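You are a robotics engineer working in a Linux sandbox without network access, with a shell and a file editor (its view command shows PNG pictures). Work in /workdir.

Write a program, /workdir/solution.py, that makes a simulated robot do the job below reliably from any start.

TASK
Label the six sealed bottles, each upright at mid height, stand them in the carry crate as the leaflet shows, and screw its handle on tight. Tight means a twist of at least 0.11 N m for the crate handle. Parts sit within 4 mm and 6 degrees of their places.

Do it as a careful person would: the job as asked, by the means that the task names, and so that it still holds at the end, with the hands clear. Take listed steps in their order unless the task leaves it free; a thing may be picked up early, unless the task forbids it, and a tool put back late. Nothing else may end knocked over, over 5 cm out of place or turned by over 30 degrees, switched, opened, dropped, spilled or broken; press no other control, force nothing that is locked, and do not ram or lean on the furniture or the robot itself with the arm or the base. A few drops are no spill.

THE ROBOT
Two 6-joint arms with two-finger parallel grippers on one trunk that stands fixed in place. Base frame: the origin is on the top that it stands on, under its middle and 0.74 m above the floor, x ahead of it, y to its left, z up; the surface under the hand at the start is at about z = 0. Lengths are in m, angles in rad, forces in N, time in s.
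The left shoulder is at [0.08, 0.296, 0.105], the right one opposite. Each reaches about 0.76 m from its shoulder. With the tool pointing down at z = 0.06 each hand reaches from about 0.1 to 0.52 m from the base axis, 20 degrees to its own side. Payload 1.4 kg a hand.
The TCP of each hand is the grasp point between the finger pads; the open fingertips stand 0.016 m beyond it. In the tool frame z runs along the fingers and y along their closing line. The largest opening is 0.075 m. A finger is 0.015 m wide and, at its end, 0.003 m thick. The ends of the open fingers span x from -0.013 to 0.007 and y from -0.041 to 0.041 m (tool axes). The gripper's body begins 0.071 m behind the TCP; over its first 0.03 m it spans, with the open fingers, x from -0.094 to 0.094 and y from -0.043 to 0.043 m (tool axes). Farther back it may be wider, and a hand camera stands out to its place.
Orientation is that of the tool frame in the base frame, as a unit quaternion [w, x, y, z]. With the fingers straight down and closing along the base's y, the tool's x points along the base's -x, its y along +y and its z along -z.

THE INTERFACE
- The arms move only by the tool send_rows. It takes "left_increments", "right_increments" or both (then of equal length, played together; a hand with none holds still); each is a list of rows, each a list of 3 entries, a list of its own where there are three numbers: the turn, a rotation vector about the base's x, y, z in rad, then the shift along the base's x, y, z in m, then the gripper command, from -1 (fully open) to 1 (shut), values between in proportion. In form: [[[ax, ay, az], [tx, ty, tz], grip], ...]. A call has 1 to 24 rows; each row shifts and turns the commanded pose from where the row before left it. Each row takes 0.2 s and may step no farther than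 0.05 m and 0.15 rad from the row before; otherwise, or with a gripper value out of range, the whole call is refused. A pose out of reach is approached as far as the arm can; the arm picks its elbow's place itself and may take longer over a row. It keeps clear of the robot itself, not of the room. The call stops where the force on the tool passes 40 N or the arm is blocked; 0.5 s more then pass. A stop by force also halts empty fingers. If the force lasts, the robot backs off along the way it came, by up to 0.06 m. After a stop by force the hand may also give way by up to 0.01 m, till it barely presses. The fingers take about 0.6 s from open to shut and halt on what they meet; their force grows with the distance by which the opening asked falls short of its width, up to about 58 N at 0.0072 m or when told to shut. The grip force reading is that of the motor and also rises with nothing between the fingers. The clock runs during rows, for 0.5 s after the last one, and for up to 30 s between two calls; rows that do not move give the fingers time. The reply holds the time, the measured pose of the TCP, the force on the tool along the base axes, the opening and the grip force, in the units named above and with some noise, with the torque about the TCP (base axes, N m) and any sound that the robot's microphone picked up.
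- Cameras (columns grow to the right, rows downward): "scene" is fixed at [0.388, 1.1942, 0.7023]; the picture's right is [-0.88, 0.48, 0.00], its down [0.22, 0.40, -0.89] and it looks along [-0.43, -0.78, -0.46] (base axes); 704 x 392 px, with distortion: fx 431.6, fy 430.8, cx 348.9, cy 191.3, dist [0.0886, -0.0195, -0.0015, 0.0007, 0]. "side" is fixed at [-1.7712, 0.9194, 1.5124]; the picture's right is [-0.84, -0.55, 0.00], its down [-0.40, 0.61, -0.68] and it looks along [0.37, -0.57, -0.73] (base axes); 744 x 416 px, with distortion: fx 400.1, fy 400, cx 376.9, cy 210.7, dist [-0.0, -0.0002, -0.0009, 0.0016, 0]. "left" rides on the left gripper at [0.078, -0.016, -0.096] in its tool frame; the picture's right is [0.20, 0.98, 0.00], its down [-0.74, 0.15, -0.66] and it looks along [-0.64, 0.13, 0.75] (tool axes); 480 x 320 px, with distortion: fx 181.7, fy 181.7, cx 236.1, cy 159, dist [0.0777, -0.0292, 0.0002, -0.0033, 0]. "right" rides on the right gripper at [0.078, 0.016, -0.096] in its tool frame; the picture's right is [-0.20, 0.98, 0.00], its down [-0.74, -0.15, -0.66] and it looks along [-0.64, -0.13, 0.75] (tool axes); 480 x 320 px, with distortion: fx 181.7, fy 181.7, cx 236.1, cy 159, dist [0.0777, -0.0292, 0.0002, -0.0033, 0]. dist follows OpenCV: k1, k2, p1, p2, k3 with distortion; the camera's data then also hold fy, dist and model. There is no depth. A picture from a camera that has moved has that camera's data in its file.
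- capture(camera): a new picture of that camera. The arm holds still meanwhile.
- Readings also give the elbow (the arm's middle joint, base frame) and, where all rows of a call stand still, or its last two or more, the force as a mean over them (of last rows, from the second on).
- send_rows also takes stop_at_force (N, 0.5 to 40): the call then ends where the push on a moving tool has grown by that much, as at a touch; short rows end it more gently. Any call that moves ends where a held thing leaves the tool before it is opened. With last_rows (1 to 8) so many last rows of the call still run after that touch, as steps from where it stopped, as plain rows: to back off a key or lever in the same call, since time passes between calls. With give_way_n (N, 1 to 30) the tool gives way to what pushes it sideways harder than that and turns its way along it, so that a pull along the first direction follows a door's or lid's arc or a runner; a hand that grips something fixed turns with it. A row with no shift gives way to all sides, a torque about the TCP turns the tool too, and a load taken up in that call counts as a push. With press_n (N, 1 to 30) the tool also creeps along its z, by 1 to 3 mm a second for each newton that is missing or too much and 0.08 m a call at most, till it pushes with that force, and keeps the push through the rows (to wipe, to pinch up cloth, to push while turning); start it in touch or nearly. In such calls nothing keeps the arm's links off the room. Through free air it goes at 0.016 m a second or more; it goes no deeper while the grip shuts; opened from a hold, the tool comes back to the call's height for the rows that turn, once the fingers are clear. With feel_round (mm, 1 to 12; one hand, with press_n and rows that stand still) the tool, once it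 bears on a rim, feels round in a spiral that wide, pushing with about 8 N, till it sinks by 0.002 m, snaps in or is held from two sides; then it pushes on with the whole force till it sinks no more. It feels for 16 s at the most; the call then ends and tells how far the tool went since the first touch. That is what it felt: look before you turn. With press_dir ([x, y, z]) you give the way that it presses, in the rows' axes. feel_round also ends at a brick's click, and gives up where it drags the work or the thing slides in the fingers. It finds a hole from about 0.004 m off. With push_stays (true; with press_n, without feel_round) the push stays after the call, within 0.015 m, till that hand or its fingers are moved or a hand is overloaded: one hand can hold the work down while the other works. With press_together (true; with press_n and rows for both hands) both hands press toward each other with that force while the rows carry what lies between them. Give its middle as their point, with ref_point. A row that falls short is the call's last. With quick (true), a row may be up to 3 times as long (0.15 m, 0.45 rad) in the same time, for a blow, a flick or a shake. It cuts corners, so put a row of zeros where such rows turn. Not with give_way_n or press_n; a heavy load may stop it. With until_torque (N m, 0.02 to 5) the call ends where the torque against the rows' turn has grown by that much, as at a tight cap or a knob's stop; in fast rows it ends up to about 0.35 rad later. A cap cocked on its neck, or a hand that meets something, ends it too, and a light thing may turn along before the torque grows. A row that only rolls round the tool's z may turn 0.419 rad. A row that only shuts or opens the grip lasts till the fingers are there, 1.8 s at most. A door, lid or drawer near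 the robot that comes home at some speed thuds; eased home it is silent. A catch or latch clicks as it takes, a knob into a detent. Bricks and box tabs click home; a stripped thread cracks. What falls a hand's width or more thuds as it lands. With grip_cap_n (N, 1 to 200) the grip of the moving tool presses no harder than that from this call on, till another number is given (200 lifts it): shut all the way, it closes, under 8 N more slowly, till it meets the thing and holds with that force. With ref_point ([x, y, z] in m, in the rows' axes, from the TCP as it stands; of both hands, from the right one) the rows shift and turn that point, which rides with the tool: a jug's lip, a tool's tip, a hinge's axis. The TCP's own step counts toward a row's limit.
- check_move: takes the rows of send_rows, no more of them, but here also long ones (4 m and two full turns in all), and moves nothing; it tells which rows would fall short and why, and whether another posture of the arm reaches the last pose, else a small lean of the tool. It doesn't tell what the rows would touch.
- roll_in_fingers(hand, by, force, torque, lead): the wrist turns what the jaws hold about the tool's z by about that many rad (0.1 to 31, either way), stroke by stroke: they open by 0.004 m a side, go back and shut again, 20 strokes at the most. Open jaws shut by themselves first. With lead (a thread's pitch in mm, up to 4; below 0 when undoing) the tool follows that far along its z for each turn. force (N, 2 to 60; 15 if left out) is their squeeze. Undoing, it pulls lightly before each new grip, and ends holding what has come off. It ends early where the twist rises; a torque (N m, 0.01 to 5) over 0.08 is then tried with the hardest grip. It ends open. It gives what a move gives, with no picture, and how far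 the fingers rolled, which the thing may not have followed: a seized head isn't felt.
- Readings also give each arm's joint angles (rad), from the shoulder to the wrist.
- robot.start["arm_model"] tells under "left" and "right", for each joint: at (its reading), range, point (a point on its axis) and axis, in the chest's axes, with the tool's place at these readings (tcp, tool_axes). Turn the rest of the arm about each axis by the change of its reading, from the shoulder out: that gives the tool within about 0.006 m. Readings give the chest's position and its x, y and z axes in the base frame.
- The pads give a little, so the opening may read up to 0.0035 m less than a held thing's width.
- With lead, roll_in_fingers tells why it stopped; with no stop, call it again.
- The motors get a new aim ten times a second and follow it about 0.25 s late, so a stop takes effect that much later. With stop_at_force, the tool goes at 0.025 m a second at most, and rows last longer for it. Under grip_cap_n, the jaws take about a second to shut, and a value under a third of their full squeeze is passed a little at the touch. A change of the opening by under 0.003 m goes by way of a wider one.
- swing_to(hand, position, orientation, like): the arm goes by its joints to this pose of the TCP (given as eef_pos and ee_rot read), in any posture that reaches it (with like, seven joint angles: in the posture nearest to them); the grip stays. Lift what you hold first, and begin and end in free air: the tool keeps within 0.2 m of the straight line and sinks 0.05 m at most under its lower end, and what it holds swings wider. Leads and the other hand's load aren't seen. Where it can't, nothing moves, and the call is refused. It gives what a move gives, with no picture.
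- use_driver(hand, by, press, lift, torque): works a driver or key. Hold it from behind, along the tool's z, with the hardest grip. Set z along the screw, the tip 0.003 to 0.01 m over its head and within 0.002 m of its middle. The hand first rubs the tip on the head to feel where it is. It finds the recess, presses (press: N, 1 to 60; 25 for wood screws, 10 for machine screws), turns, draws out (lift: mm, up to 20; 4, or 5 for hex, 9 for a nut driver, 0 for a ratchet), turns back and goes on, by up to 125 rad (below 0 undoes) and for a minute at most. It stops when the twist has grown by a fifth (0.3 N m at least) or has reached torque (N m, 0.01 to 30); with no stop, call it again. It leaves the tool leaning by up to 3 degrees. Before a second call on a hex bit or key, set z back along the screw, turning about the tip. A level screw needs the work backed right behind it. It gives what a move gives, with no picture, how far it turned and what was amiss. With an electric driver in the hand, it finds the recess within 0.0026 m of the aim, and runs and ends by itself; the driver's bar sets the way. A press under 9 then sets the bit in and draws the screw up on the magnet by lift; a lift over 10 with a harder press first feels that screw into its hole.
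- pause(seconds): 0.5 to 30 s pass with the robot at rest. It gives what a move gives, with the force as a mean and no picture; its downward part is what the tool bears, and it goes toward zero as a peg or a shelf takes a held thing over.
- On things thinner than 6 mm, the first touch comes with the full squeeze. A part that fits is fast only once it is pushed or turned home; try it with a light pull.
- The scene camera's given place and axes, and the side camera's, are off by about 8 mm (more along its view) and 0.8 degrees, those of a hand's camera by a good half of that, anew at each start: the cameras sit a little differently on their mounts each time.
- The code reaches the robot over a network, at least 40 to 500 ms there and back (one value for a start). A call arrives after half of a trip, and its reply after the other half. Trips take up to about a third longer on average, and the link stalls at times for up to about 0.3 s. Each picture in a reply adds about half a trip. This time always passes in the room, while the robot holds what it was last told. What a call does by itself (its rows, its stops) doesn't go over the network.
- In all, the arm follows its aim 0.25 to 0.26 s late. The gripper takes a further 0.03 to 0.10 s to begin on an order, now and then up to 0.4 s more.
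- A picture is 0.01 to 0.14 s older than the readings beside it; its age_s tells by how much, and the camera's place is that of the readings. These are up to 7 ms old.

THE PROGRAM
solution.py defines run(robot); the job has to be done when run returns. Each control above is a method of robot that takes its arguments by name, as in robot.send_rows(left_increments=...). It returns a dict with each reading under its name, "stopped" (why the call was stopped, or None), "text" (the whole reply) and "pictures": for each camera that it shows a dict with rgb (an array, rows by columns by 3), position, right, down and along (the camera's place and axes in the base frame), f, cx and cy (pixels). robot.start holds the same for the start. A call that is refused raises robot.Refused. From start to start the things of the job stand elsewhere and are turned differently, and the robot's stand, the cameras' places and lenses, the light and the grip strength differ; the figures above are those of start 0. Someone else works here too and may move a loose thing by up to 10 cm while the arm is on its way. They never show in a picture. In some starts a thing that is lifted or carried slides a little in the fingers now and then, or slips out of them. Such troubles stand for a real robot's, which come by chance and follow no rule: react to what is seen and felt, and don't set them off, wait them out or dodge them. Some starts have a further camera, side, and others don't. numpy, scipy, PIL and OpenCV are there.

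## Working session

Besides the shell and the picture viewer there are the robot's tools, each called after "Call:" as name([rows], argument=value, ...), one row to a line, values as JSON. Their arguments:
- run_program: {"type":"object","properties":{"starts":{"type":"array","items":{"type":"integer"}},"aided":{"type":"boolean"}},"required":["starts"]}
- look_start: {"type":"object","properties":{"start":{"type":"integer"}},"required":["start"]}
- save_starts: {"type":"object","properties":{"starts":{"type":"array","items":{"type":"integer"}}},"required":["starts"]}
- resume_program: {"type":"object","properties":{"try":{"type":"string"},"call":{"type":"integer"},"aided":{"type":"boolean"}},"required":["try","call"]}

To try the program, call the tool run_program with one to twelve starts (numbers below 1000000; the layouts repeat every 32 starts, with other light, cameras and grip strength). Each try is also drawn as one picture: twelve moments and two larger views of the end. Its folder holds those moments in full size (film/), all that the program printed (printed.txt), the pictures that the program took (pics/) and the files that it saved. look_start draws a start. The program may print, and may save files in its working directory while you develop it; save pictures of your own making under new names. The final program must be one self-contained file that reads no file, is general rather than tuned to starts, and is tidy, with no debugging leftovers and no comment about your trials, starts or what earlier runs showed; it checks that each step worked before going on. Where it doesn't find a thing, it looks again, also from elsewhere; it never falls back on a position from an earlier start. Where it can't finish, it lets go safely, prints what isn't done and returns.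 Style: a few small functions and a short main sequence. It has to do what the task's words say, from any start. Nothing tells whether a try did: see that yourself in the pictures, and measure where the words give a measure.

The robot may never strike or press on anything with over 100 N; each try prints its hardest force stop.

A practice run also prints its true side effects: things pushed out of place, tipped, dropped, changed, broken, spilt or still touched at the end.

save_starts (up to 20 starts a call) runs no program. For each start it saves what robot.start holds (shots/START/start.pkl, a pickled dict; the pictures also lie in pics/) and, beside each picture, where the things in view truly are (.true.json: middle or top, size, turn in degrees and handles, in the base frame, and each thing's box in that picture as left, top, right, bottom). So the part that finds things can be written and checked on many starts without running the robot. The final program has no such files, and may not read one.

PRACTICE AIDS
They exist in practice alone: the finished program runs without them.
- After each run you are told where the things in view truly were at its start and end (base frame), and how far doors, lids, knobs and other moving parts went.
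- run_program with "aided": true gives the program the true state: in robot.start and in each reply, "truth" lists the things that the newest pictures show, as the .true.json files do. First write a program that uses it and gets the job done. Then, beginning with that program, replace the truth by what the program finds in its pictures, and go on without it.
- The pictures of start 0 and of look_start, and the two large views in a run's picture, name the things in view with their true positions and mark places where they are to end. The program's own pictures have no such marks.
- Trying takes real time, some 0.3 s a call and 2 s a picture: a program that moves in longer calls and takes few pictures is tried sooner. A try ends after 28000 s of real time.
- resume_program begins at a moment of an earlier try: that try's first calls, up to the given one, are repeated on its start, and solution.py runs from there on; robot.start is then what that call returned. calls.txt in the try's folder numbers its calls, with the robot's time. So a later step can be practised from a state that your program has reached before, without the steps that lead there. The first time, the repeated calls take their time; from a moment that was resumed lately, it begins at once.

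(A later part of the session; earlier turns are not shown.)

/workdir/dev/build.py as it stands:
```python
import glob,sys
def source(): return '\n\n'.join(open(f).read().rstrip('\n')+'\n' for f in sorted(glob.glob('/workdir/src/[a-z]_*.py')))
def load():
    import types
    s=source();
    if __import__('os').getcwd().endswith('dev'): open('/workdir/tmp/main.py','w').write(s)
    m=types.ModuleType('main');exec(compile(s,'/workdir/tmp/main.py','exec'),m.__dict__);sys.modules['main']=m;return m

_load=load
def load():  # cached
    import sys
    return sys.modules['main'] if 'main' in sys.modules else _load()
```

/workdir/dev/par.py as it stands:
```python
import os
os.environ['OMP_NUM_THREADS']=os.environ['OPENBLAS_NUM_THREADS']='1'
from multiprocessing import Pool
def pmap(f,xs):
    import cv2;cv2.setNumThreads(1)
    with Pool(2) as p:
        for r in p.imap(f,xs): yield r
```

```bash
cd /workdir; cat dev/harness.py; cat dev/dry.py
```

```text
"""dev harness: logs skills against the truth, saves the state before each skill for resume_program"""
import sys,io,os,pickle,traceback,time,functools
import build,rec
M=build.load()
from main import *
np.set_printoptions(precision=1,suppress=True,linewidth=170)
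SH=dict(BOTTLE=BOTTLE,LABEL=LABEL,RACK=RACK,CRADLE=CRADLE,CRATE=CRATE,HANDLE=HANDLE,STAND=STAND,**{f'S{k}':s for k,s in enumerate(SLOTS)})
NAME={BOTTLE:'sealed bottle',CRADLE:'bottle cradle',CRATE:'carry crate',HANDLE:'crate handle',RACK:'sticky label',LABEL:'sticky label',STAND:'handle stand'}
class P(pickle.Pickler):
    def persistent_id(s,o):
        if isinstance(o,rec.Rec): return 'robot'
        return next((k for k,v in SH.items() if v is o),None)
def dumps(o): f=io.BytesIO();P(f).dump(o);return f.getvalue()
def loads(b,robot=None):
    u=pickle.Unpickler(io.BytesIO(b));u.persistent_load=lambda k:robot if k=='robot' else SH[k];return u.load()
G=Plan(max_calls=1080,max_setbacks=4,setbacks=0,robot=None,base=0,states={},f=None,notes=[])
def n(): return G.base+len(G.robot.log)-1
def log(*a): print(*a,file=G.f,flush=True)
def nearest(name,p):
    T=[t for t in G.robot.truth or [] if t['name']==name]
    return min(T,key=lambda t:np.linalg.norm(t['centre']-p)) if T else None
def err(thing):
    p=thing.middle
    t=nearest(NAME[thing.shape],p)
    if t is None or thing.shape is RACK: return ''
    return 'err %s z %.1f tilt %s yaw %.1f/%s'%(1000*(p-t['centre'])[:2],1000*t['centre'][2],t.get('tilt'),heading(thing.pose[:3,0])/DEG,t['yaw'])
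def hook(name,after=None,before=None,obj=M):
    f=getattr(obj,name)
    @functools.wraps(f)
    def g(*a,**k):
        if G.robot is None: return f(*a,**k)
        if before: before(*a,**k)
        r=f(*a,**k)
        if after: after(r,*a,**k)
        return r
    setattr(obj,name,g)
def mark(name):
    def b(arm,table,*a,**k):
        G.arm,G.table=arm,table
        if name.endswith('_step'): G.states[n()]=dumps((arm,table))
        else: log(f'[{n()} t{G.robot.last["clock"]:.0f}] {name}',*(['r %.2f az %.0f'%(reach(x.middle),bearing(x.middle)/DEG) for x in a if isinstance(x,Thing)]))
    hook(name,before=b)
for nm in 'pivot_handle survey labelling_step crating_step handle_step pick_up raise_up carry_level stand_down lay_in_cradle take_label set_label press_label inspect_label pinch_label shift_label turn_over put_in_crate take_handle mount_handle tighten let_go put_back'.split():
    if hasattr(M,nm): mark(nm)
def a_fit(r,views,thing,others,parts=None,*a,**k):
    move,hits=r[:2]
    moved=Thing(thing.shape,move@thing.pose)
    log(f'   {n()} fit {NAME[thing.shape].split()[-1]} views {len(views)} move',1000*(moved.middle-thing.middle),'rot',step_between(np.eye(4),move)[1]/DEG,'hits %.2f'%hits,err(moved))
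    G.notes.append((n(),'fit',dumps((thing.shape,thing.pose,move,parts,[(o.shape,o.pose) for o in others],views[0].tool,views[0].pose))))
hook('fit_thing',a_fit)
hook('share',lambda r,views,hue,*a,**k: log('      share',hue,'%.2f'%r) if sys._getframe(2).f_code.co_name=='locate' else None)
def a_label(r,views,bottle,*a,**k):
    t=nearest('sticky label',bottle.point(.025,0,.075));b=nearest('sealed bottle',bottle.middle)
    s=''
    if t and b:
        d=np.array(t['centre'])-b['centre'];s='true height %.1f spin err %.1f'%(78.5+1000*d@bottle.pose[:3,2],np.arctan2(d@bottle.pose[:3,1],d@bottle.pose[:3,0])/DEG)+' radial %.1f'%(1000*np.hypot(d@bottle.pose[:3,1],d@bottle.pose[:3,0]))
    log(f'   {n()} label',r and round(1000*r,1),s)
hook('find_label',a_label)
hook('take',lambda r,arm,*a,**k:log(f'   {n()} gap %.1f > %.1f'%(1000*arm.load.width,1000*arm.gap)),obj=Arm)
hook('lower_in',lambda r,arm,path:log(f'   {n()} lower_in',r))
hook('sink',lambda r,arm,h,d:log(f'   {n()} sink {d} {r:.4f}'),obj=Arm)
hook('turn_bar',lambda r,arm,*a:log(f'   {n()} turn_bar',r,arm.grip_force,G.robot.last['left_moment']))
hook('settle',lambda r,arm,T,*a,**k:log(f'   {n()} settle',1000*step_between(T,arm.pose)[0],step_between(T,arm.pose)[1]/DEG,'pitch %.0f'%(np.arccos(-T[2,2])/DEG)),obj=Arm)
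hook('play',lambda r,arm,*a,**k:r and log(f'   {n()} STOP',r,''),obj=Arm)
def b_load(arm,view,swing=15):
    G.l0=arm.load.pose;G.notes.append((n(),'load',dumps((arm.load.shape,arm.load.pose,arm.load.thing.colour,view.tool,view.pose,swing,arm.gain))))
hook('check_load',lambda r,arm,*a,**k:log(f'   {n()} load',1000*step_between(G.l0,arm.load.pose)[0],step_between(G.l0,arm.load.pose)[1]/DEG,err(Thing(arm.load.shape,arm.pose@arm.load.pose))),b_load)
hook('calibrate',lambda r,*a:log('   offsets',r[0]/DEG,'mount',1000*(r[1]-MOUNT)[:3,3]))
class Enough(Exception): pass
def b_play(*a,**k):
    if n()>G.max_calls: raise Enough('calls')
hook('play',None,b_play,obj=Arm)
def b_letgo(*a):
    G.setbacks+=1
    if G.setbacks>=G.max_setbacks: raise Enough('setbacks')
hook('let_go',None,b_letgo)
def mode_b():
    sv=M.survey
    def survey(arm,table,*a):
        sv(arm,table,*a)
        for b in table.bottles: b.labelled=b.spin_known=True
        table.slots=list(SLOTS)
    M.survey=survey
    def fl(views,bottle,*a,**k): bottle.spin_known=True;return .075
    M.find_label=fl
def strip_test():
    tb=M.turn_bar
    def turn_bar(arm,entry,angle):
        r=tb(arm,entry,angle)
        if r and G.table.stalls==1:
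            T=arm.target
            for k in range(1,16):
                arm.play([arm.joints(T@turn(2,.03*k))]*2);L=G.robot.last;h=[t for t in L['truth'] if t['name'] in('crate handle','carry crate')]
                log('   strip %d lag %.3f'%(k,arm.aim[5]-arm.q[5]),L['left_moment'],arm.grip_force,arm.gap,[t['yaw'] for t in h],[l for l in L['text'].split('\n') if 'crack' in l])
        return r
    M.turn_bar=turn_bar
def main(robot,body=None,resume=None):
    import re
    st=re.search(r'_start(\d+)',os.getcwd());G.start=st=int(st.group(1)) if st else 0
    if 100000<=st<300000: mode_b()
    if 200000<=st<400000: strip_test()
    if 500000<=st<600000: mode_h()
    if 700000<=st: forced(st//100000)
    G.robot=robot=rec.Rec(robot);G.f=open('log.txt','w');log(os.getcwd())
    M.print=lambda *a:(log(f'   {n()} PRINT',*a),str(a[0]).startswith(('setback','not done','done')) and print(n(),*a))
    try:
        if resume:
            import glob
            d=glob.glob(f'/workdir/runs/{resume[0]}*')[0];G.base=resume[1]
            G.arm,G.table=loads(pickle.load(open(d+'/states.pkl','rb'))[0][resume[1]],robot)
            body(robot,G.arm,G.table)
        else: (body or M.run)(robot)
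        print('ran to the end at call',n(),'t',robot.last['clock'])
    except Exception as e:
        tb=traceback.extract_tb(e.__traceback__);print(repr(e),'call',n(),'>'.join(f'{f.name}:{f.lineno}' for f in tb[1:] if f.name!='g'))
        try: robot.capture(camera='left');robot.capture(camera='scene')
        except Exception: pass
    finally:
        robot.save();pickle.dump((G.states,G.notes,G.base),open('states.pkl','wb'));G.f.close()
def steps(robot,arm,table):
    while M.labelling_step(arm,table) or M.crating_step(arm,table) or M.handle_step(arm,table): pass
def mode_h():
    M.labelling_step=M.crating_step=lambda *a:False
    M.tighten=lambda *a:1/0
    G.max_calls,G.max_setbacks=170,1
def forced(kind):
    sl,ls=M.set_label,M.labelling_step;G.forced=None
    def set_label(arm,table,bottle,plan):
        if G.forced or len(table.slots)>0: return sl(arm,table,bottle,plan)
        G.forced=n()
        if kind==8: M.go_to(arm,table,plan.hover);arm.settle(shift(z=.012)@plan.drop)
        else:
            P=turnover_plans(arm,table,Plan(pitch=36*DEG,label=None)) if kind==7 else (Plan(pose=T,legs=[([T],.05,None)]) for T in (tool_pose(s+[0,0,.06],bearing(s)+80*DEG,0) for s in free_spots(arm,table,[])))
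            arm.travel(choose(arm,(p for p in P if room_for(arm,[([shift(*p.pose[:2,3],.03)@tool_pose([0,0,0],0)],.05,None)],table.things())>.005),table.things(),-1).pose,table.things())
        arm.open(.05);G.setbacks-=1;raise Setback('forced drop')
    def labelling_step(arm,table):
        if G.forced and not all(b.labelled for b in table.bottles) and (n()>G.forced+230 or G.setbacks>G.s0+1):
            log('CHEAT');table.strays=[];table.unpressed=False;G.setbacks=G.s0;fl=M.find_label
            for b in table.bottles: b.labelled=b.spin_known=True
            def find_label(v,b,*a): r=fl(v,b,*a);b.spin_known=True;return r or .075
            M.find_label=find_label
        if not G.forced: G.s0=G.setbacks
        return ls(arm,table)
    M.set_label,M.labelling_step=set_label,labelling_step
def near_labels(p): return [(t['centre'],t['tilt'],t['yaw']) for t in G.robot.truth or [] if t['name']=='sticky label' and np.linalg.norm((t['centre']-p)[:2])<.09]
hook('read_label',lambda r,view,near,e:log(f'   {n()} read',1000*r.place,r.upright,heading(r.pose[:3,0])/DEG,near_labels(near)))
hook('find_free_labels',lambda r,top,t:log('   slots',len(t.slots),'strays',[1000*l.place for l in t.strays],t.unpressed))
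hook('press_label',lambda r,arm,table,b,*a:log('   pressed',near_labels(b.middle)[:2]))
from par import *
from dv import *
import sys,traceback
LAY=pickle.load(open('../tmp/layouts.pkl','rb'))
def mktable(k):
    s,T=LAY[k];t=Table();t.crate=Thing(CRATE,tpose(named(T,'carry crate')[0]))
    c=named(T,'bottle cradle');t.cradle=Thing(CRADLE,tpose(c[0]))
    lb=named(T,'sticky label');t.rack=Thing(RACK,tpose(dict(centre=np.mean([l['centre'] for l in lb],0),yaw=lb[0]['yaw'])))
    t.handle=Thing(HANDLE,tpose(named(T,'crate handle')[0])@shift(z=.01));t.stand=Thing(STAND,on_table(*t.handle.place[:2]))
    rng=np.random.default_rng(k);cols=list(rng.permutation(['amber']*3+['green']*3))
    for b,c in zip(named(T,'sealed bottle'),cols):
        if b['centre'][2]>.05: P=on_table(*b['centre'][:2])
        else: P=shift(*b['centre'])@turn(2,(b['yaw']+CAPDIR.get((k,round(b['centre'][0],2)),90))*DEG)@turn(1,np.pi/2)@shift(z=-.0785)
        t.bottles.append(Thing(BOTTLE,P,c))
    lf=[t.crate.place[0]+.21,t.crate.place[1]];ymax=max(b.middle[1] for b in t.bottles)+.04
    X,Y=GRID[...,0],GRID[...,1];bare=(X>-.04)&(X<.56)&(Y<max(ymax,.45))&(Y>t.rack.place[1]-.06)&~((X>lf[0]-.097)&(abs(Y-lf[1])<.21))
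    t.bare=cv2.distanceTransform(bare.astype(np.uint8),cv2.DIST_L2,5)*CELL
    return t
CAPDIR={(31,.23):-90,(19,.25):-90}
class Fake(Arm):
    def __init__(s,table):
        s.side=1;s.offsets=np.zeros(6);s.base=np.eye(4);s.mount=MOUNT;s.load=None;s.q=s.aim=ik(tool_pose(polar(0,.28,.34),0,42*DEG));s.gap=.075;s.jaws=-1;s.rows=0;s.table=table;s.moment=s.force=0;s.looks=0
    def play(s,postures,**o):
        P=np.array(postures)
        if joint_room(P).min()<.005: raise Setback('out of reach %s'%np.round(P[joint_room(P).argmin()],2))
        T=fk(np.vstack([s.aim,P]))
        for m,w in map(step_between,T,T[1:]): assert np.linalg.norm(m)<.05 and np.linalg.norm(w)<.15,'row too long'
        s.q=s.aim=P[-1];s.rows+=len(P)
        if s.jaws<1: s.gap=(1-s.jaws)*OPEN/2
    def take(s,load,width,force,way,step=.008): load.way,load.gap,load.first,load.width=[s.target,*way],s.gap,load.pose,width;s.jaws=1.;s.gap=width;s.load=load;s.glide(*way,step=step)
    def look(s): s.looks+=1
M.locate=lambda *a,**k:np.eye(4)
M.check_load=lambda *a:np.eye(4);M.check_handle=lambda *a:True
Fake.grip_force=0;M.find_bar=lambda *a:None
def fsink(arm,hover,depth):
    arm.play([arm.joints(shift(z=-t*depth)@hover) for t in (.3,.6,1)]);return {.024:.0145,.028:.012,.033:.025,.017:.0155,.013:-.001}[depth]
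Fake.sink=fsink
M.emblems=lambda *a:[1];M.fit_fallen=lambda v,l:(l.pose,1)
def rl(view,near,emblem):
    r=STRAY['rng'];STRAY['n']+=1;return fallen(near,r.uniform(-3,3),STRAY['n']>1 or os.environ['STRAY']=='down')
M.read_label=rl;STRAY={}
tb0=M.turn_bar
def ftb(arm,entry,angle):
    r=tb0(arm,entry,angle);arm.turned=getattr(arm,'turned',0)+angle-20*DEG;return arm.turned>6*np.pi
M.turn_bar=ftb
def fl(views,bottle,others,move=None):
    if not bottle.upright: bottle.pose=bottle.pose@turn(2,np.arctan2(bottle.pose[2,1],bottle.pose[2,0]))
    bottle.spin_known=True;return .075
M.find_label=fl
M.print=lambda *a:None
def one(k):
    t0=time.time();log=[]
    try:
        t=mktable(k);arm=Fake(t)
        for nm,c in(('pick_up','p'),('raise_up','r'),('lay_in_cradle','L'),('set_label','S'),('inspect_label','i'),('shift_label','s'),('turn_over','o'),('stand_down','d'),('put_in_crate','C'),('carry_level','K'),('mount_handle','H'),('tighten','t'),('pivot_handle','g')):
            f=ORIG.setdefault(nm,getattr(M,nm))
            setattr(M,nm,(lambda f,c:lambda *a,**kw:(log.append(c),f(*a,**kw))[1])(f,c))
        n=0
        if os.environ.get('H'):
            t.slots=[]
            for b,c in zip(t.bottles,CELLS): b.pose=t.crate.pose@c;b.labelled=True
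        if OFF: arm.offsets=np.random.default_rng(k+100*OFF).uniform(-1,1,6)*[.5,.5,2.5,2.5,3,4]*DEG;arm.base=base_error(arm.offsets)
        while M.labelling_step(arm,t) or (not os.environ.get('P1') and (M.crating_step(arm,t) or hasattr(M,'handle_step') and M.handle_step(arm,t))):
            n+=1
            if os.environ.get('STRAY') and not STRAY.get(k) and len(t.slots)==int(os.environ.get('LEFT',5)) and any(t.cradled(b) and not b.labelled for b in t.bottles) and not t.unpressed:
                STRAY.update({k:1,'rng':np.random.default_rng(k),'n':0});t.slots.pop();t.strays=[fallen(t.cradle.point(.012,-.075) if t.cradle.place[0]>.22 else t.cradle.point(.125,-.02),0)]
            if os.environ.get('STRAY') and STRAY.get(k) and not t.strays and t.unpressed: break
            if n>(30 if os.environ.get('STRAY') else 75): raise Setback('loop')
        r='ok'
    except Exception as e:
        tb=traceback.extract_tb(e.__traceback__);r=repr(e)+' @'+'>'.join(f.name for f in tb[1:] if f.name!='<lambda>')
        if not isinstance(e,Setback): r+=':%d'%tb[-1].lineno
    return '%2d shoved %.0f %s %s %.0fs'%(k,1000*t.shoved,''.join(log).replace('pLSrd','*').replace('pC','C').replace('pd'*5,'#').replace('g'*10,'G'),r,time.time()-t0)
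ORIG={};OFF=int(os.environ.get('OFF',0))
if __name__=='__main__':
    for l in pmap(one,[int(a) for a in sys.argv[1:]] or sorted(LAY)): print(l,flush=True)
```

```bash
cd /workdir; grep -l "STOP" runs/0[34]*/log.txt | while read f; do grep -B12 "STOP" $f | grep "^\[\|STOP" | grep -B1 STOP | grep -v "^--" | paste - - | cut -c1-150 | sed "s#^#$(dirname $f | cut -d/ -f2) #"; done | grep -i "left the\|slip" | head -40; cat src/b_shapes.py | sed -n 60,148p
```

```text
034_start34 [277 t550] take_label	   278 STOP stopped in row 8 (left hand): the held thing left the tool; the commanded pose is now the measured one clock: 553.7
037_start200002 [683 t1594] tighten	   690 STOP stopped in row 4 (left hand): the held thing left the tool; the commanded pose is now the measured one clock: 1640.2
038_start300008 [124 t258] stick_label r 0.21 az -21	   128 STOP stopped in row 8 (left hand): the held thing left the tool; the commanded pose is now the measured on
038_start400012 [221 t463] lay_in_cradle r 0.31 az 38	   222 STOP stopped in row 13 (left hand): the held thing left the tool; the commanded pose is now the measured 
038_start400023 [595 t1234] put_in_crate	   596 STOP stopped in row 19 (left hand): the held thing left the tool; the commanded pose is now the measured one 
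043_start800047 [720 t1847] tighten	   731 STOP stopped in row 10 (left hand): the held thing left the tool; the commanded pose is now the measured one 
043_start900051 [98 t166] raise_up	   104 STOP stopped in row 10 (left hand): the held thing left the tool; the commanded pose is now the measured one 
043_start900051 [311 t587] set_label r 0.22 az -51	   312 STOP stopped in row 15 (left hand): the held thing left the tool; the commanded pose is now the measured one
045_start400005 [68 t109] set_label r 0.22 az -32	   69 STOP stopped in row 3 (left hand): the held thing left the tool; the commanded pose is now the measured one 
045_start400005 [303 t562] set_label r 0.22 az -32	   304 STOP stopped in row 15 (left hand): the held thing left the tool; the commanded pose is now the measured one
045_start400005 [418 t753] stand_down r 0.22 az -32	   419 STOP stopped in row 20 (left hand): the held thing left the tool; the commanded pose is now the measured on
045_start400030 [186 t402] lay_in_cradle r 0.28 az 56	   187 STOP stopped in row 1 (left hand): the held thing left the tool; the commanded pose is now the measured o
045_start400030 [616 t1378] put_in_crate	   617 STOP stopped in row 8 (left hand): the held thing left the tool; the commanded pose is now the measured one 
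        out = abs(points - (self.low + self.high) / 2) - (self.high - self.low) / 2
        if self.is_round:
            out = np.stack([np.hypot(points[..., 0], points[..., 1]) - self.high[0], out[..., 2]], -1)
        return np.linalg.norm(np.maximum(out, 0), axis=-1) + np.minimum(out.max(-1), 0)


def cylinder(radius, z):
    return Solid((-radius, radius), (-radius, radius), z, True)


def slab(x, y, z):
    return Solid((-x, x), (-y, y), z)


class Shape:
    """What a thing looks like (solids and further edges; none at the height soft) and the room it takes."""

    def __init__(self, solids, bulk=None, lines=(), soft=None):
        self.solids, self.bulk, self.lines, self.soft = solids, bulk or solids, list(lines), soft
        self.middle = (np.min([s.low for s in self.bulk], 0) + np.max([s.high for s in self.bulk], 0)) / 2

    def edges(self, eye):
        edges = np.vstack([s.edges(eye) for s in self.solids] + self.lines)
        hidden = [s.hides(edges[:, :3], eye, -0.0001) for s in self.solids]
        return edges[~np.any(hidden + [edges[:, 2] == self.soft], 0)]


class Thing:
    def __init__(self, shape, pose, colour=None):
        self.shape, self.pose, self.colour = shape, pose, colour
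        self.labelled = self.spin_known = self.confirmed = False

    @property
    def middle(self):
        return apply(self.pose, self.shape.middle)

    @property
    def upright(self):
        return self.pose[2, 2] > 0.7

    @property
    def place(self):
        return self.pose[:3, 3]

    def point(self, x=0.0, y=0.0, z=0.0):
        return apply(self.pose, [x, y, z])

    def distance(self, points):
        local = apply(inv(self.pose), points)
        return np.min([s.distance(local) for s in self.shape.bulk], 0)

    def hides(self, points, eye):
        back = inv(self.pose)
        return np.any([s.hides(apply(back, points), apply(back, eye), 0.002) for s in self.shape.bulk], 0)


def label_edges():
    """A label is a shell round the y axis with the bottle's radius; its crown is the origin."""
    a = np.linspace(-0.76, 0.76, 12)
    arc = np.c_[0.0252 * np.sin(a), 0 * a, 0.0252 * (np.cos(a) - 1), np.cos(a), 0 * a, -np.sin(a)]
    half = np.vstack([carried(shift(y=-0.02), arc), stroke([0.0185, -0.02, -0.008], [0.0185, 0.02, -0.008], 0.003)])
    return np.vstack([half, carried(turn(2, np.pi), half)])


def vee_edges(x):
    return np.vstack([stroke([u, 0, 0.0067], [u, y, 0.0285]) for u in (x - 0.006, x + 0.006) for y in (-0.029, 0.029)])


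SIGNS = (1, -1)
CAP_HEIGHT, FILLED, LABEL_HEIGHT, BAR = 0.149, 0.112, 0.076, 0.147
SLOTS = [shift(x, y, 0.046) for x in (-0.033, 0.033) for y in (-0.055, 0, 0.055)]
CELLS = [on_table(x, 0.035 * s, s * np.pi / 2) @ shift(z=0.003) for s in SIGNS for x in (-0.056, 0, 0.056)]
BOTTLE = Shape([cylinder(23.6, (2, 115)), cylinder(16.35, (137.4, 156.8))], [cylinder(25, (0, 128)), cylinder(17, (128, 157))],
               soft=115 * MM)
CLOSE_EDGES = np.vstack([stroke([0.0237, -0.009, 0.025], [0.0237, 0.009, 0.025], 0.0013),
                         ring(0.01635, 0.1374, 90), ring(0.01635, 0.1568, 90)])
LABEL = Shape([], [slab(19, 20, (-8, 0))], [label_edges()])
RACK = Shape([slab(60, 88.5, (0, 8))] + [Solid((29 * s, 37 * s), (-81.5, 81.5), (8, 44.5)) for s in SIGNS])
CRADLE = Shape([slab(75, 36, (0, 6)), Solid((-74, -66), (-20, 20), (6, 35))]
               + [Solid((x - 6, x + 6), (29 * s, 33.6 * s), (6, 28.5)) for x in (-50.7, 35) for s in SIGNS],
               [slab(75, 36, (0, 6)), Solid((-74, -44), (-34, 34), (6, 35)), Solid((29, 41), (-34, 34), (6, 30))],
               [vee_edges(-0.0507), vee_edges(0.035)])
CRATE = Shape([slab(85, 64, (0, 3)), slab(83, 8, (3, 45)), cylinder(4, (45, 62))]
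              + [Solid((82.5 * s, 86.3 * s), (-65.7, 65.7), (3, 45)) for s in SIGNS]
              + [Solid((-86.3, 86.3), (62 * s, 65.7 * s), (3, 45)) for s in SIGNS]
              + [Solid((27 * s, 29 * s), (-62, 62), (3, 45)) for s in SIGNS],
              [slab(86.3, 65.7, (0, 45)), cylinder(4, (45, 62))])
HANDLE = Shape([slab(29, 7.5, (138, 156)), cylinder(6.5, (0, 138))])
STAND = Shape([cylinder(30, (0, 9)), cylinder(18, (9, 40))])
```

```bash
cd /workdir; cat src/c_vision.py | sed -n 1,175p; cat dev/tr.py dev/resv.py dev/strays.py dev/rec.py
```

```text
# ------------------------------------------------------------------ camera

def camera_pose(right, down, along, position):
    U, _, V = np.linalg.svd(np.array([right, down, along], float).T)
    T = shift(*position)
    T[:3, :3] = U @ V
    return T


MOUNT = camera_pose([0.2025, 0.9793, 0], [-0.7385, 0.1527, -0.6567], [-0.6431, 0.1331, 0.7542],
                    [0.078, -0.0162, -0.0966])
FINGER = np.array([[7.5, 22.3, -50], [7.1, 6.6, -11], [6.9, 2.2, 15],
                   [-6.8, 0, 15.8], [-19.6, 0, 0], [-45.1, 0, -37]]) * MM


def gripper_outline(gap):
    """Edges of the gripper against the background, in tool axes."""
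    def part(a, b):
        return stroke(0.9 * a + 0.1 * b, 0.9 * b + 0.1 * a, 0.0025)
    near, far = (FINGER + [0, gap / 2, 0]) * [1, -1, 1], FINGER + [0, gap / 2, 0]
    edges = [part(np.array([0.6, -4, -68.8]) * MM, np.array([0.6, -26, -68.8]) * MM),
             part(far[0] + [-0.0006, 0, -0.018], far[0] + [-0.0006, 0, -0.005])]
    for a in (0, 1, 3, 4):
        edges += [part(far[a], far[a + 1]), part(near[a + 1], near[a])]
    return np.vstack(edges)


def gripper_parts(gap):
    """Corner points of convex pieces that together cover the gripper."""
    levels = [(-7, 7.5, 2.5, 16), (-28, 7.5, 7, -11), (-55, 8, 23, -50), (-85, 16, 25, -58), (-85, 16, 25, -90)]
    cuts = [np.array([[x, y + gap / 2 / MM, z] for x in (back, front) for y in (0, width)]) * MM
            for back, front, width, z in levels]
    parts = [np.vstack(pair) * [1, s, 1] for pair in zip(cuts, cuts[1:]) for s in SIGNS]
    return parts + [np.array([[x, y, z] for x in (-40, 16) for y in (-45, 45) for z in (-60, -105)]) * MM]


def sample(image, pixels):
    """Image values at an array of pixel positions."""
    flat = pixels.reshape(-1, 2).astype(np.float32)
    padded = np.vstack([flat, np.zeros((-len(flat) % 256 + 256, 2), np.float32)]).reshape(-1, 256, 2)
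    values = cv2.remap(image, padded, None, cv2.INTER_LINEAR, borderMode=cv2.BORDER_REPLICATE)
    return values.reshape(-1, *image.shape[2:])[:len(flat)].reshape(pixels.shape[:-1] + image.shape[2:])


class View:
    """A picture of the hand camera and where it was taken from."""

    def __init__(self, picture, gap, gain=1.0):
        self.rgb, self.gap = np.asarray(picture["rgb"]), gap
        self.balance(gain)
        self.focal = np.array([picture["f"], picture.get("fy", picture["f"])])
        self.centre = np.array([picture["cx"], picture["cy"]])
        self.dist = np.array(picture.get("dist", np.zeros(5)), float)
        self.q = ik(camera_pose(*(picture[k] for k in ("right", "down", "along", "position"))) @ inv(MOUNT))
        self.place(fk(self.q), MOUNT)

    def balance(self, gain):
        self.smooth = cv2.GaussianBlur((self.rgb * gain).astype(np.float32), (0, 0), 0.6)
        self.hues = hue_maps(self.smooth)

    def place(self, tool, mount):
        """Put the camera where the calibration says and mask out the gripper."""
        self.tool, self.pose = tool, tool @ mount
        self.eye, self.back = self.pose[:3, 3], inv(self.pose)
        mask = np.zeros(self.rgb.shape[:2], np.uint8)
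        for part in gripper_parts(self.gap):
            cv2.fillConvexPoly(mask, cv2.convexHull(self.pixels(apply(inv(mount), part)).round().astype(np.int32)), 1)
        mask[[0, -1]] = mask[:, [0, -1]] = 1
        self.clear = 1 - cv2.dilate(mask, np.ones((5, 5))).astype(np.float32)

    def pixels(self, points):
        """Pixels of points given in the camera's axes."""
        xy = points[..., :2] / np.maximum(points[..., 2:], 1e-4)
        xy = xy / np.maximum(1, np.linalg.norm(xy, axis=-1, keepdims=True) / 1.8)
        k1, k2, p1, p2, k3 = self.dist
        r2 = (xy ** 2).sum(-1, keepdims=True)
        skew = 2 * xy.prod(-1, keepdims=True) * [p1, p2] + (r2 + 2 * xy ** 2) * [p2, p1]
        return (xy * (1 + r2 * (k1 + r2 * (k2 + r2 * k3))) + skew) * self.focal + self.centre

    def project(self, points):
        return self.pixels(apply(self.back, points))

    def rays(self, pixels):
        """Directions of pixels in the camera's axes."""
        K = np.vstack([np.c_[np.diag(self.focal), self.centre], [0, 0, 1]])
        xy = cv2.undistortPoints(np.array(pixels, float).reshape(-1, 1, 2), K, self.dist)[:, 0]
        return unit(np.c_[xy, np.ones(len(xy))])

    def shows(self, points, others=()):
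        seen = sample(self.clear, self.project(points)) > 0.9
        for other in others:
            seen &= ~other.hides(points, self.eye)
        return seen

    def normals(self, edges):
        at = self.project(edges[:, :3])
        along = unit(self.project(edges[:, :3] + 1e-4 * edges[:, 3:]) - at)
        return at, along[:, ::-1] * [-1, 1]

    def match(self, edges, span, image=None, least=6.0):
        """The strongest picture edge within span pixels of each model point: place, normal, found."""
        at, normal = self.normals(edges)
        s = np.arange(-span - 1, span + 1.01, 0.5)
        across = at[:, None] + s[:, None] * normal[:, None]
        along = (normal[:, ::-1] * [1, -1])[:, None]
        values = sum(sample(self.smooth if image is None else image, across + k * along) for k in (-1, 0, 1)) / 3
        rise, s = values[:, 2:] - values[:, :-2], s[1:-1]
        strength = np.linalg.norm(rise, axis=2) if rise.ndim == 3 else rise
        k = np.clip(np.argmax(strength * (1 - 0.5 * (s / span) ** 2), 1), 1, len(s) - 2)
        a, b, c = (strength[np.arange(len(k)), k + j] for j in (-1, 0, 1))
        offset = s[k] + 0.5 * np.clip((a - c) / (2 * (a - 2 * b + c) - 1e-9), -1, 1)
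        return at + offset[:, None] * normal, normal, (b > least) & (b >= a) & (b >= c)


# ------------------------------------------------------------- calibration

JOINT_SPREAD = np.array([0.3, 0.3, 1.5, 1.5, 1.5, 2]) * DEG
TABLE_COLOUR = np.array([122, 144, 162])


def white_balance(views):
    """Find the gains that give the table's top its own colour, and put them on the views."""
    gain = TABLE_COLOUR / np.median(np.vstack([view.rgb[view.hues["table"] * view.clear > 0] for view in views]), 0)
    for view in views:
        view.balance(gain)
    return gain


def find_mount(views):
    """Where the camera really sits, from the gripper's outline in the median picture."""
    view = views[0]
    median = np.median([v.smooth.mean(2) for v in views], 0).astype(np.float32)
    outline = gripper_outline(view.gap)
    world = carried(view.pose @ inv(MOUNT), outline)
    normal = view.normals(world)[1]
    moves = (np.array(list(np.ndindex(21, 21, 21))) - 10) * 0.0016
    at = view.pixels(apply(inv(MOUNT), outline[:, :3] - moves[:, None]))
    contrast = np.log((sample(median, at + 2 * normal) + 10) / (sample(median, at - 2 * normal) + 10))
    x = np.r_[moves[np.clip(contrast, -0.5, 0.5).mean(1).argmax()], 0, 0, 0]

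    def mount(x):
        return shift(*(MOUNT[:3, 3] + x[:3])) @ twist(np.r_[0, 0, 0, x[3:]]) @ shift(*-MOUNT[:3, 3]) @ MOUNT

    for span in (5, 3, 2, 2):
        at, normal, ok = view.match(carried(view.pose @ inv(mount(x)), outline), span, median, 3)
        x, _ = least_squares(lambda x: ((view.pixels(apply(inv(mount(x)), outline[:, :3])) - at) * normal).sum(1)[ok],
                             x, 0 * x, [0.008] * 3 + [0.01] * 3, span * 0.3)
    return mount(x)


def features(view):
    """Rays, descriptors and blueness of a view's features, with extra ones on the faint table top."""
    mask = cv2.erode(view.clear.astype(np.uint8), np.ones((9, 9)))
    colour = cv2.GaussianBlur(view.smooth, (0, 0), 1.5)
    blue = (colour[..., 2] > 1.12 * colour[..., 0]) & (colour[..., 2] > 60) & (colour[..., 2] < 235)
    blue = cv2.erode(blue.astype(np.uint8), np.ones((7, 7))) & mask
    grey = cv2.cvtColor(view.rgb, cv2.COLOR_RGB2GRAY)
    points = cv2.SIFT_create(contrastThreshold=0.02).detect(grey, mask - blue)
    points += cv2.SIFT_create(contrastThreshold=0.003).detect(grey, blue)
    points, codes = cv2.SIFT_create().compute(grey, points)
    if len(points) < 3:
        return None
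    at = np.array([p.pt for p in points])
    return view.rays(at), codes, sample(blue, at)


def feature_matches(views):
    """Rows of (view, other view, ray, other ray, on the table) for features that two views share."""
    found, rows = [features(view) for view in views], []
    for i, j in combinations(range(len(views)), 2):
        if found[i] and found[j] and views[i].pose[:3, 2] @ views[j].pose[:3, 2] > 0:
            (rays, codes, blue), (rays2, codes2, blue2) = found[i], found[j]
            rows += [[i, j, *rays[a.queryIdx], *rays2[a.trainIdx], blue[a.queryIdx] & blue2[a.trainIdx]]
                     for a, b in cv2.BFMatcher().knnMatch(codes, codes2, k=2) if a.distance < 0.75 * b.distance]
    return np.array(rows)[::len(rows) // 3000 + 1]
"""tr.py run start x y radius a b [a b ...]: live truth near a place"""
import pickle,numpy as np,sys
from dv import *
L=pickle.load(open(rundir(int(sys.argv[1]),sys.argv[2])+'/rec.pkl','rb'));x,y,R=map(float,sys.argv[3:6]);A=list(map(int,sys.argv[6:]))
for a,b in zip(A[::2],A[1::2]):
  for k in range(a,b+1):
    r=L[k][2]; T=r.get('truth') or []
    if 'left_eef_pos' not in r: print(k,'capture');continue
    near=[t for t in T if np.hypot(t['centre'][0]-x,t['centre'][1]-y)<R]
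    print(k,len(L[k][1].get('left_increments',[])),np.round(1000*np.array(r['left_eef_pos'])).astype(int),r['left_ft_force'],round(1000*r['left_finger_gap'],1),*[f"{t['name'][-6:]}{[round(1000*c) for c in t['centre']]} {t['yaw']:.0f}/{t.get('tilt')}" for t in near])
"""resv.py run start... : every later survey of a run again, from the state before it"""
from show import *
import re,glob
M=harness.M
def later(run,s):
    d=rundir(run,s);L=pickle.load(open(d+'/rec.pkl','rb'));st,notes,base=pickle.load(open(d+'/states.pkl','rb'));C=captures(L)
    for n in map(int,re.findall(r'\[(\d+) t\d+\] survey\n   offsets',open(d+'/log.txt').read())):
        ks=[k for k in st if k<=n]
        if not ks or n-max(ks)>40: continue
        arm,table=harness.loads(st[max(ks)]);cs=[c for c in C if c['k']>n][:19]
        f=f'/workdir/tmp/rv_{run}_{s}_{n}.pkl';V=[View(c['pic'],c['gap']) for c in cs];white_balance(V)
        if not os.path.exists(f): m=calibrate(V)[1];pickle.dump((m,[v.tool for v in V]),open(f,'wb'))
        m,tools=pickle.load(open(f,'rb'))
        for v,t in zip(V,tools): v.place(t,m)
        yield n,V,table,alltruth(cs)
if __name__=='__main__':
    bn=M.best_nearby;fb=M.find_bottles
    def find_bottles(top,known,likely):
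        r=fb(top,known,likely)
        print('  ',[(b.colour[0],(1000*b.middle).astype(int).tolist(),round(bn(top.views,[unhidden(v,[o for o in r+known if o is not b]) for v in top.views],b)[0],2)) for b in r]);return r
    M.find_bottles=find_bottles
    for s in sys.argv[2:]:
        for n,V,table,T in later(int(sys.argv[1]),s):
            print(s,n);M.find_all(V,table);print('   slots',len(table.slots),'strays',[(1000*l.place).astype(int) for l in table.strays],[b.labelled for b in table.bottles])
"""recorded close views of fallen labels: (name, view, true label)"""
from show import *
import re
M=harness.M
def stray_views():
    out=[]
    for s,calls in (('400055',(305,307,361,363,381,425)),('700040',None),('900051',(355,398))):
        d=rundir(43,s);L=pickle.load(open(d+'/rec.pkl','rb'));st,notes,base=pickle.load(open(d+'/states.pkl','rb'));C={c['k']+base:c for c in captures(L)}
        log=open(d+'/log.txt').read();calls=calls or [int(x) for x in re.findall(r'(\d+) read ',log)]
        for n in calls:
            if n not in C: continue
            k=max(k for k in st if k<=n);arm,table=harness.loads(st[k])
            if s=='900051': arm.offsets=np.array([0,.1,-.3,1.4,-.7,-1.1])*DEG;arm.base=base_error(arm.offsets)
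            v=View(C[n]['pic'],C[n]['gap'],arm.gain);v.place(arm.tool(v.q),arm.mount)
            t=next((t for m in (n,n-1,n+1) for t in L[m][2].get('truth',[]) if t['name']=='sticky label' and t['centre'][2]<.02),None)
            if t is None: t=out[-1][2]
            out.append((f'{s}:{n}',v,t,table.emblem))
    return out
def crop(v,t,poses,cols=((0,255,0),(255,0,255)),sc=4):
    im=cv2.resize(v.rgb,None,fx=sc,fy=sc,interpolation=cv2.INTER_CUBIC)
    for P,c in zip(poses,cols):
        for p in v.project(apply(P,label_edges()[:,:3])): cv2.circle(im,tuple(((p+.5)*sc).astype(int).tolist()),1,c,-1)
    x,y=np.clip((v.project(np.array(t['centre']))*sc).astype(int),150,[480*sc-150,320*sc-150]);return im[y-150:y+150,x-150:x+150][::-1,::-1].copy()
if __name__=='__main__':
    ims=[]
    for name,v,t,e in stray_views():
        F=[]
        for dy in (0,90):
            l=M.fallen(t['centre'],(t['yaw']+dy)*DEG,False);m,h=M.fit_thing([v],l,[]);F.append(m@l.pose);print(name,t['yaw'],dy,'%.2f'%h,1000*(F[-1]-l.pose)[:3,3],end=' | ')
        print();ims.append(txt(crop(v,t,F),name))
    sheet(ims,5,'/workdir/tmp/a.png')
"""dev wrapper: records every call so that a run can be replayed offline"""
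import pickle,time
class Rec:
    def __init__(s,robot): s.robot=robot;s.start=robot.start;s.Refused=robot.Refused;s.log=[('start',{},dict(robot.start))];s.truth=robot.start.get('truth');s.last=robot.start
    def __getattr__(s,name):
        def call(**kw):
            r=getattr(s.robot,name)(**kw);s.log.append((name,kw,r))
            if r.get('truth') is not None and name=='capture': s.truth=r['truth']
            if name!='capture': s.last=r
            return r
        return call
    def save(s): pickle.dump(s.log,open('rec.pkl','wb'))
```

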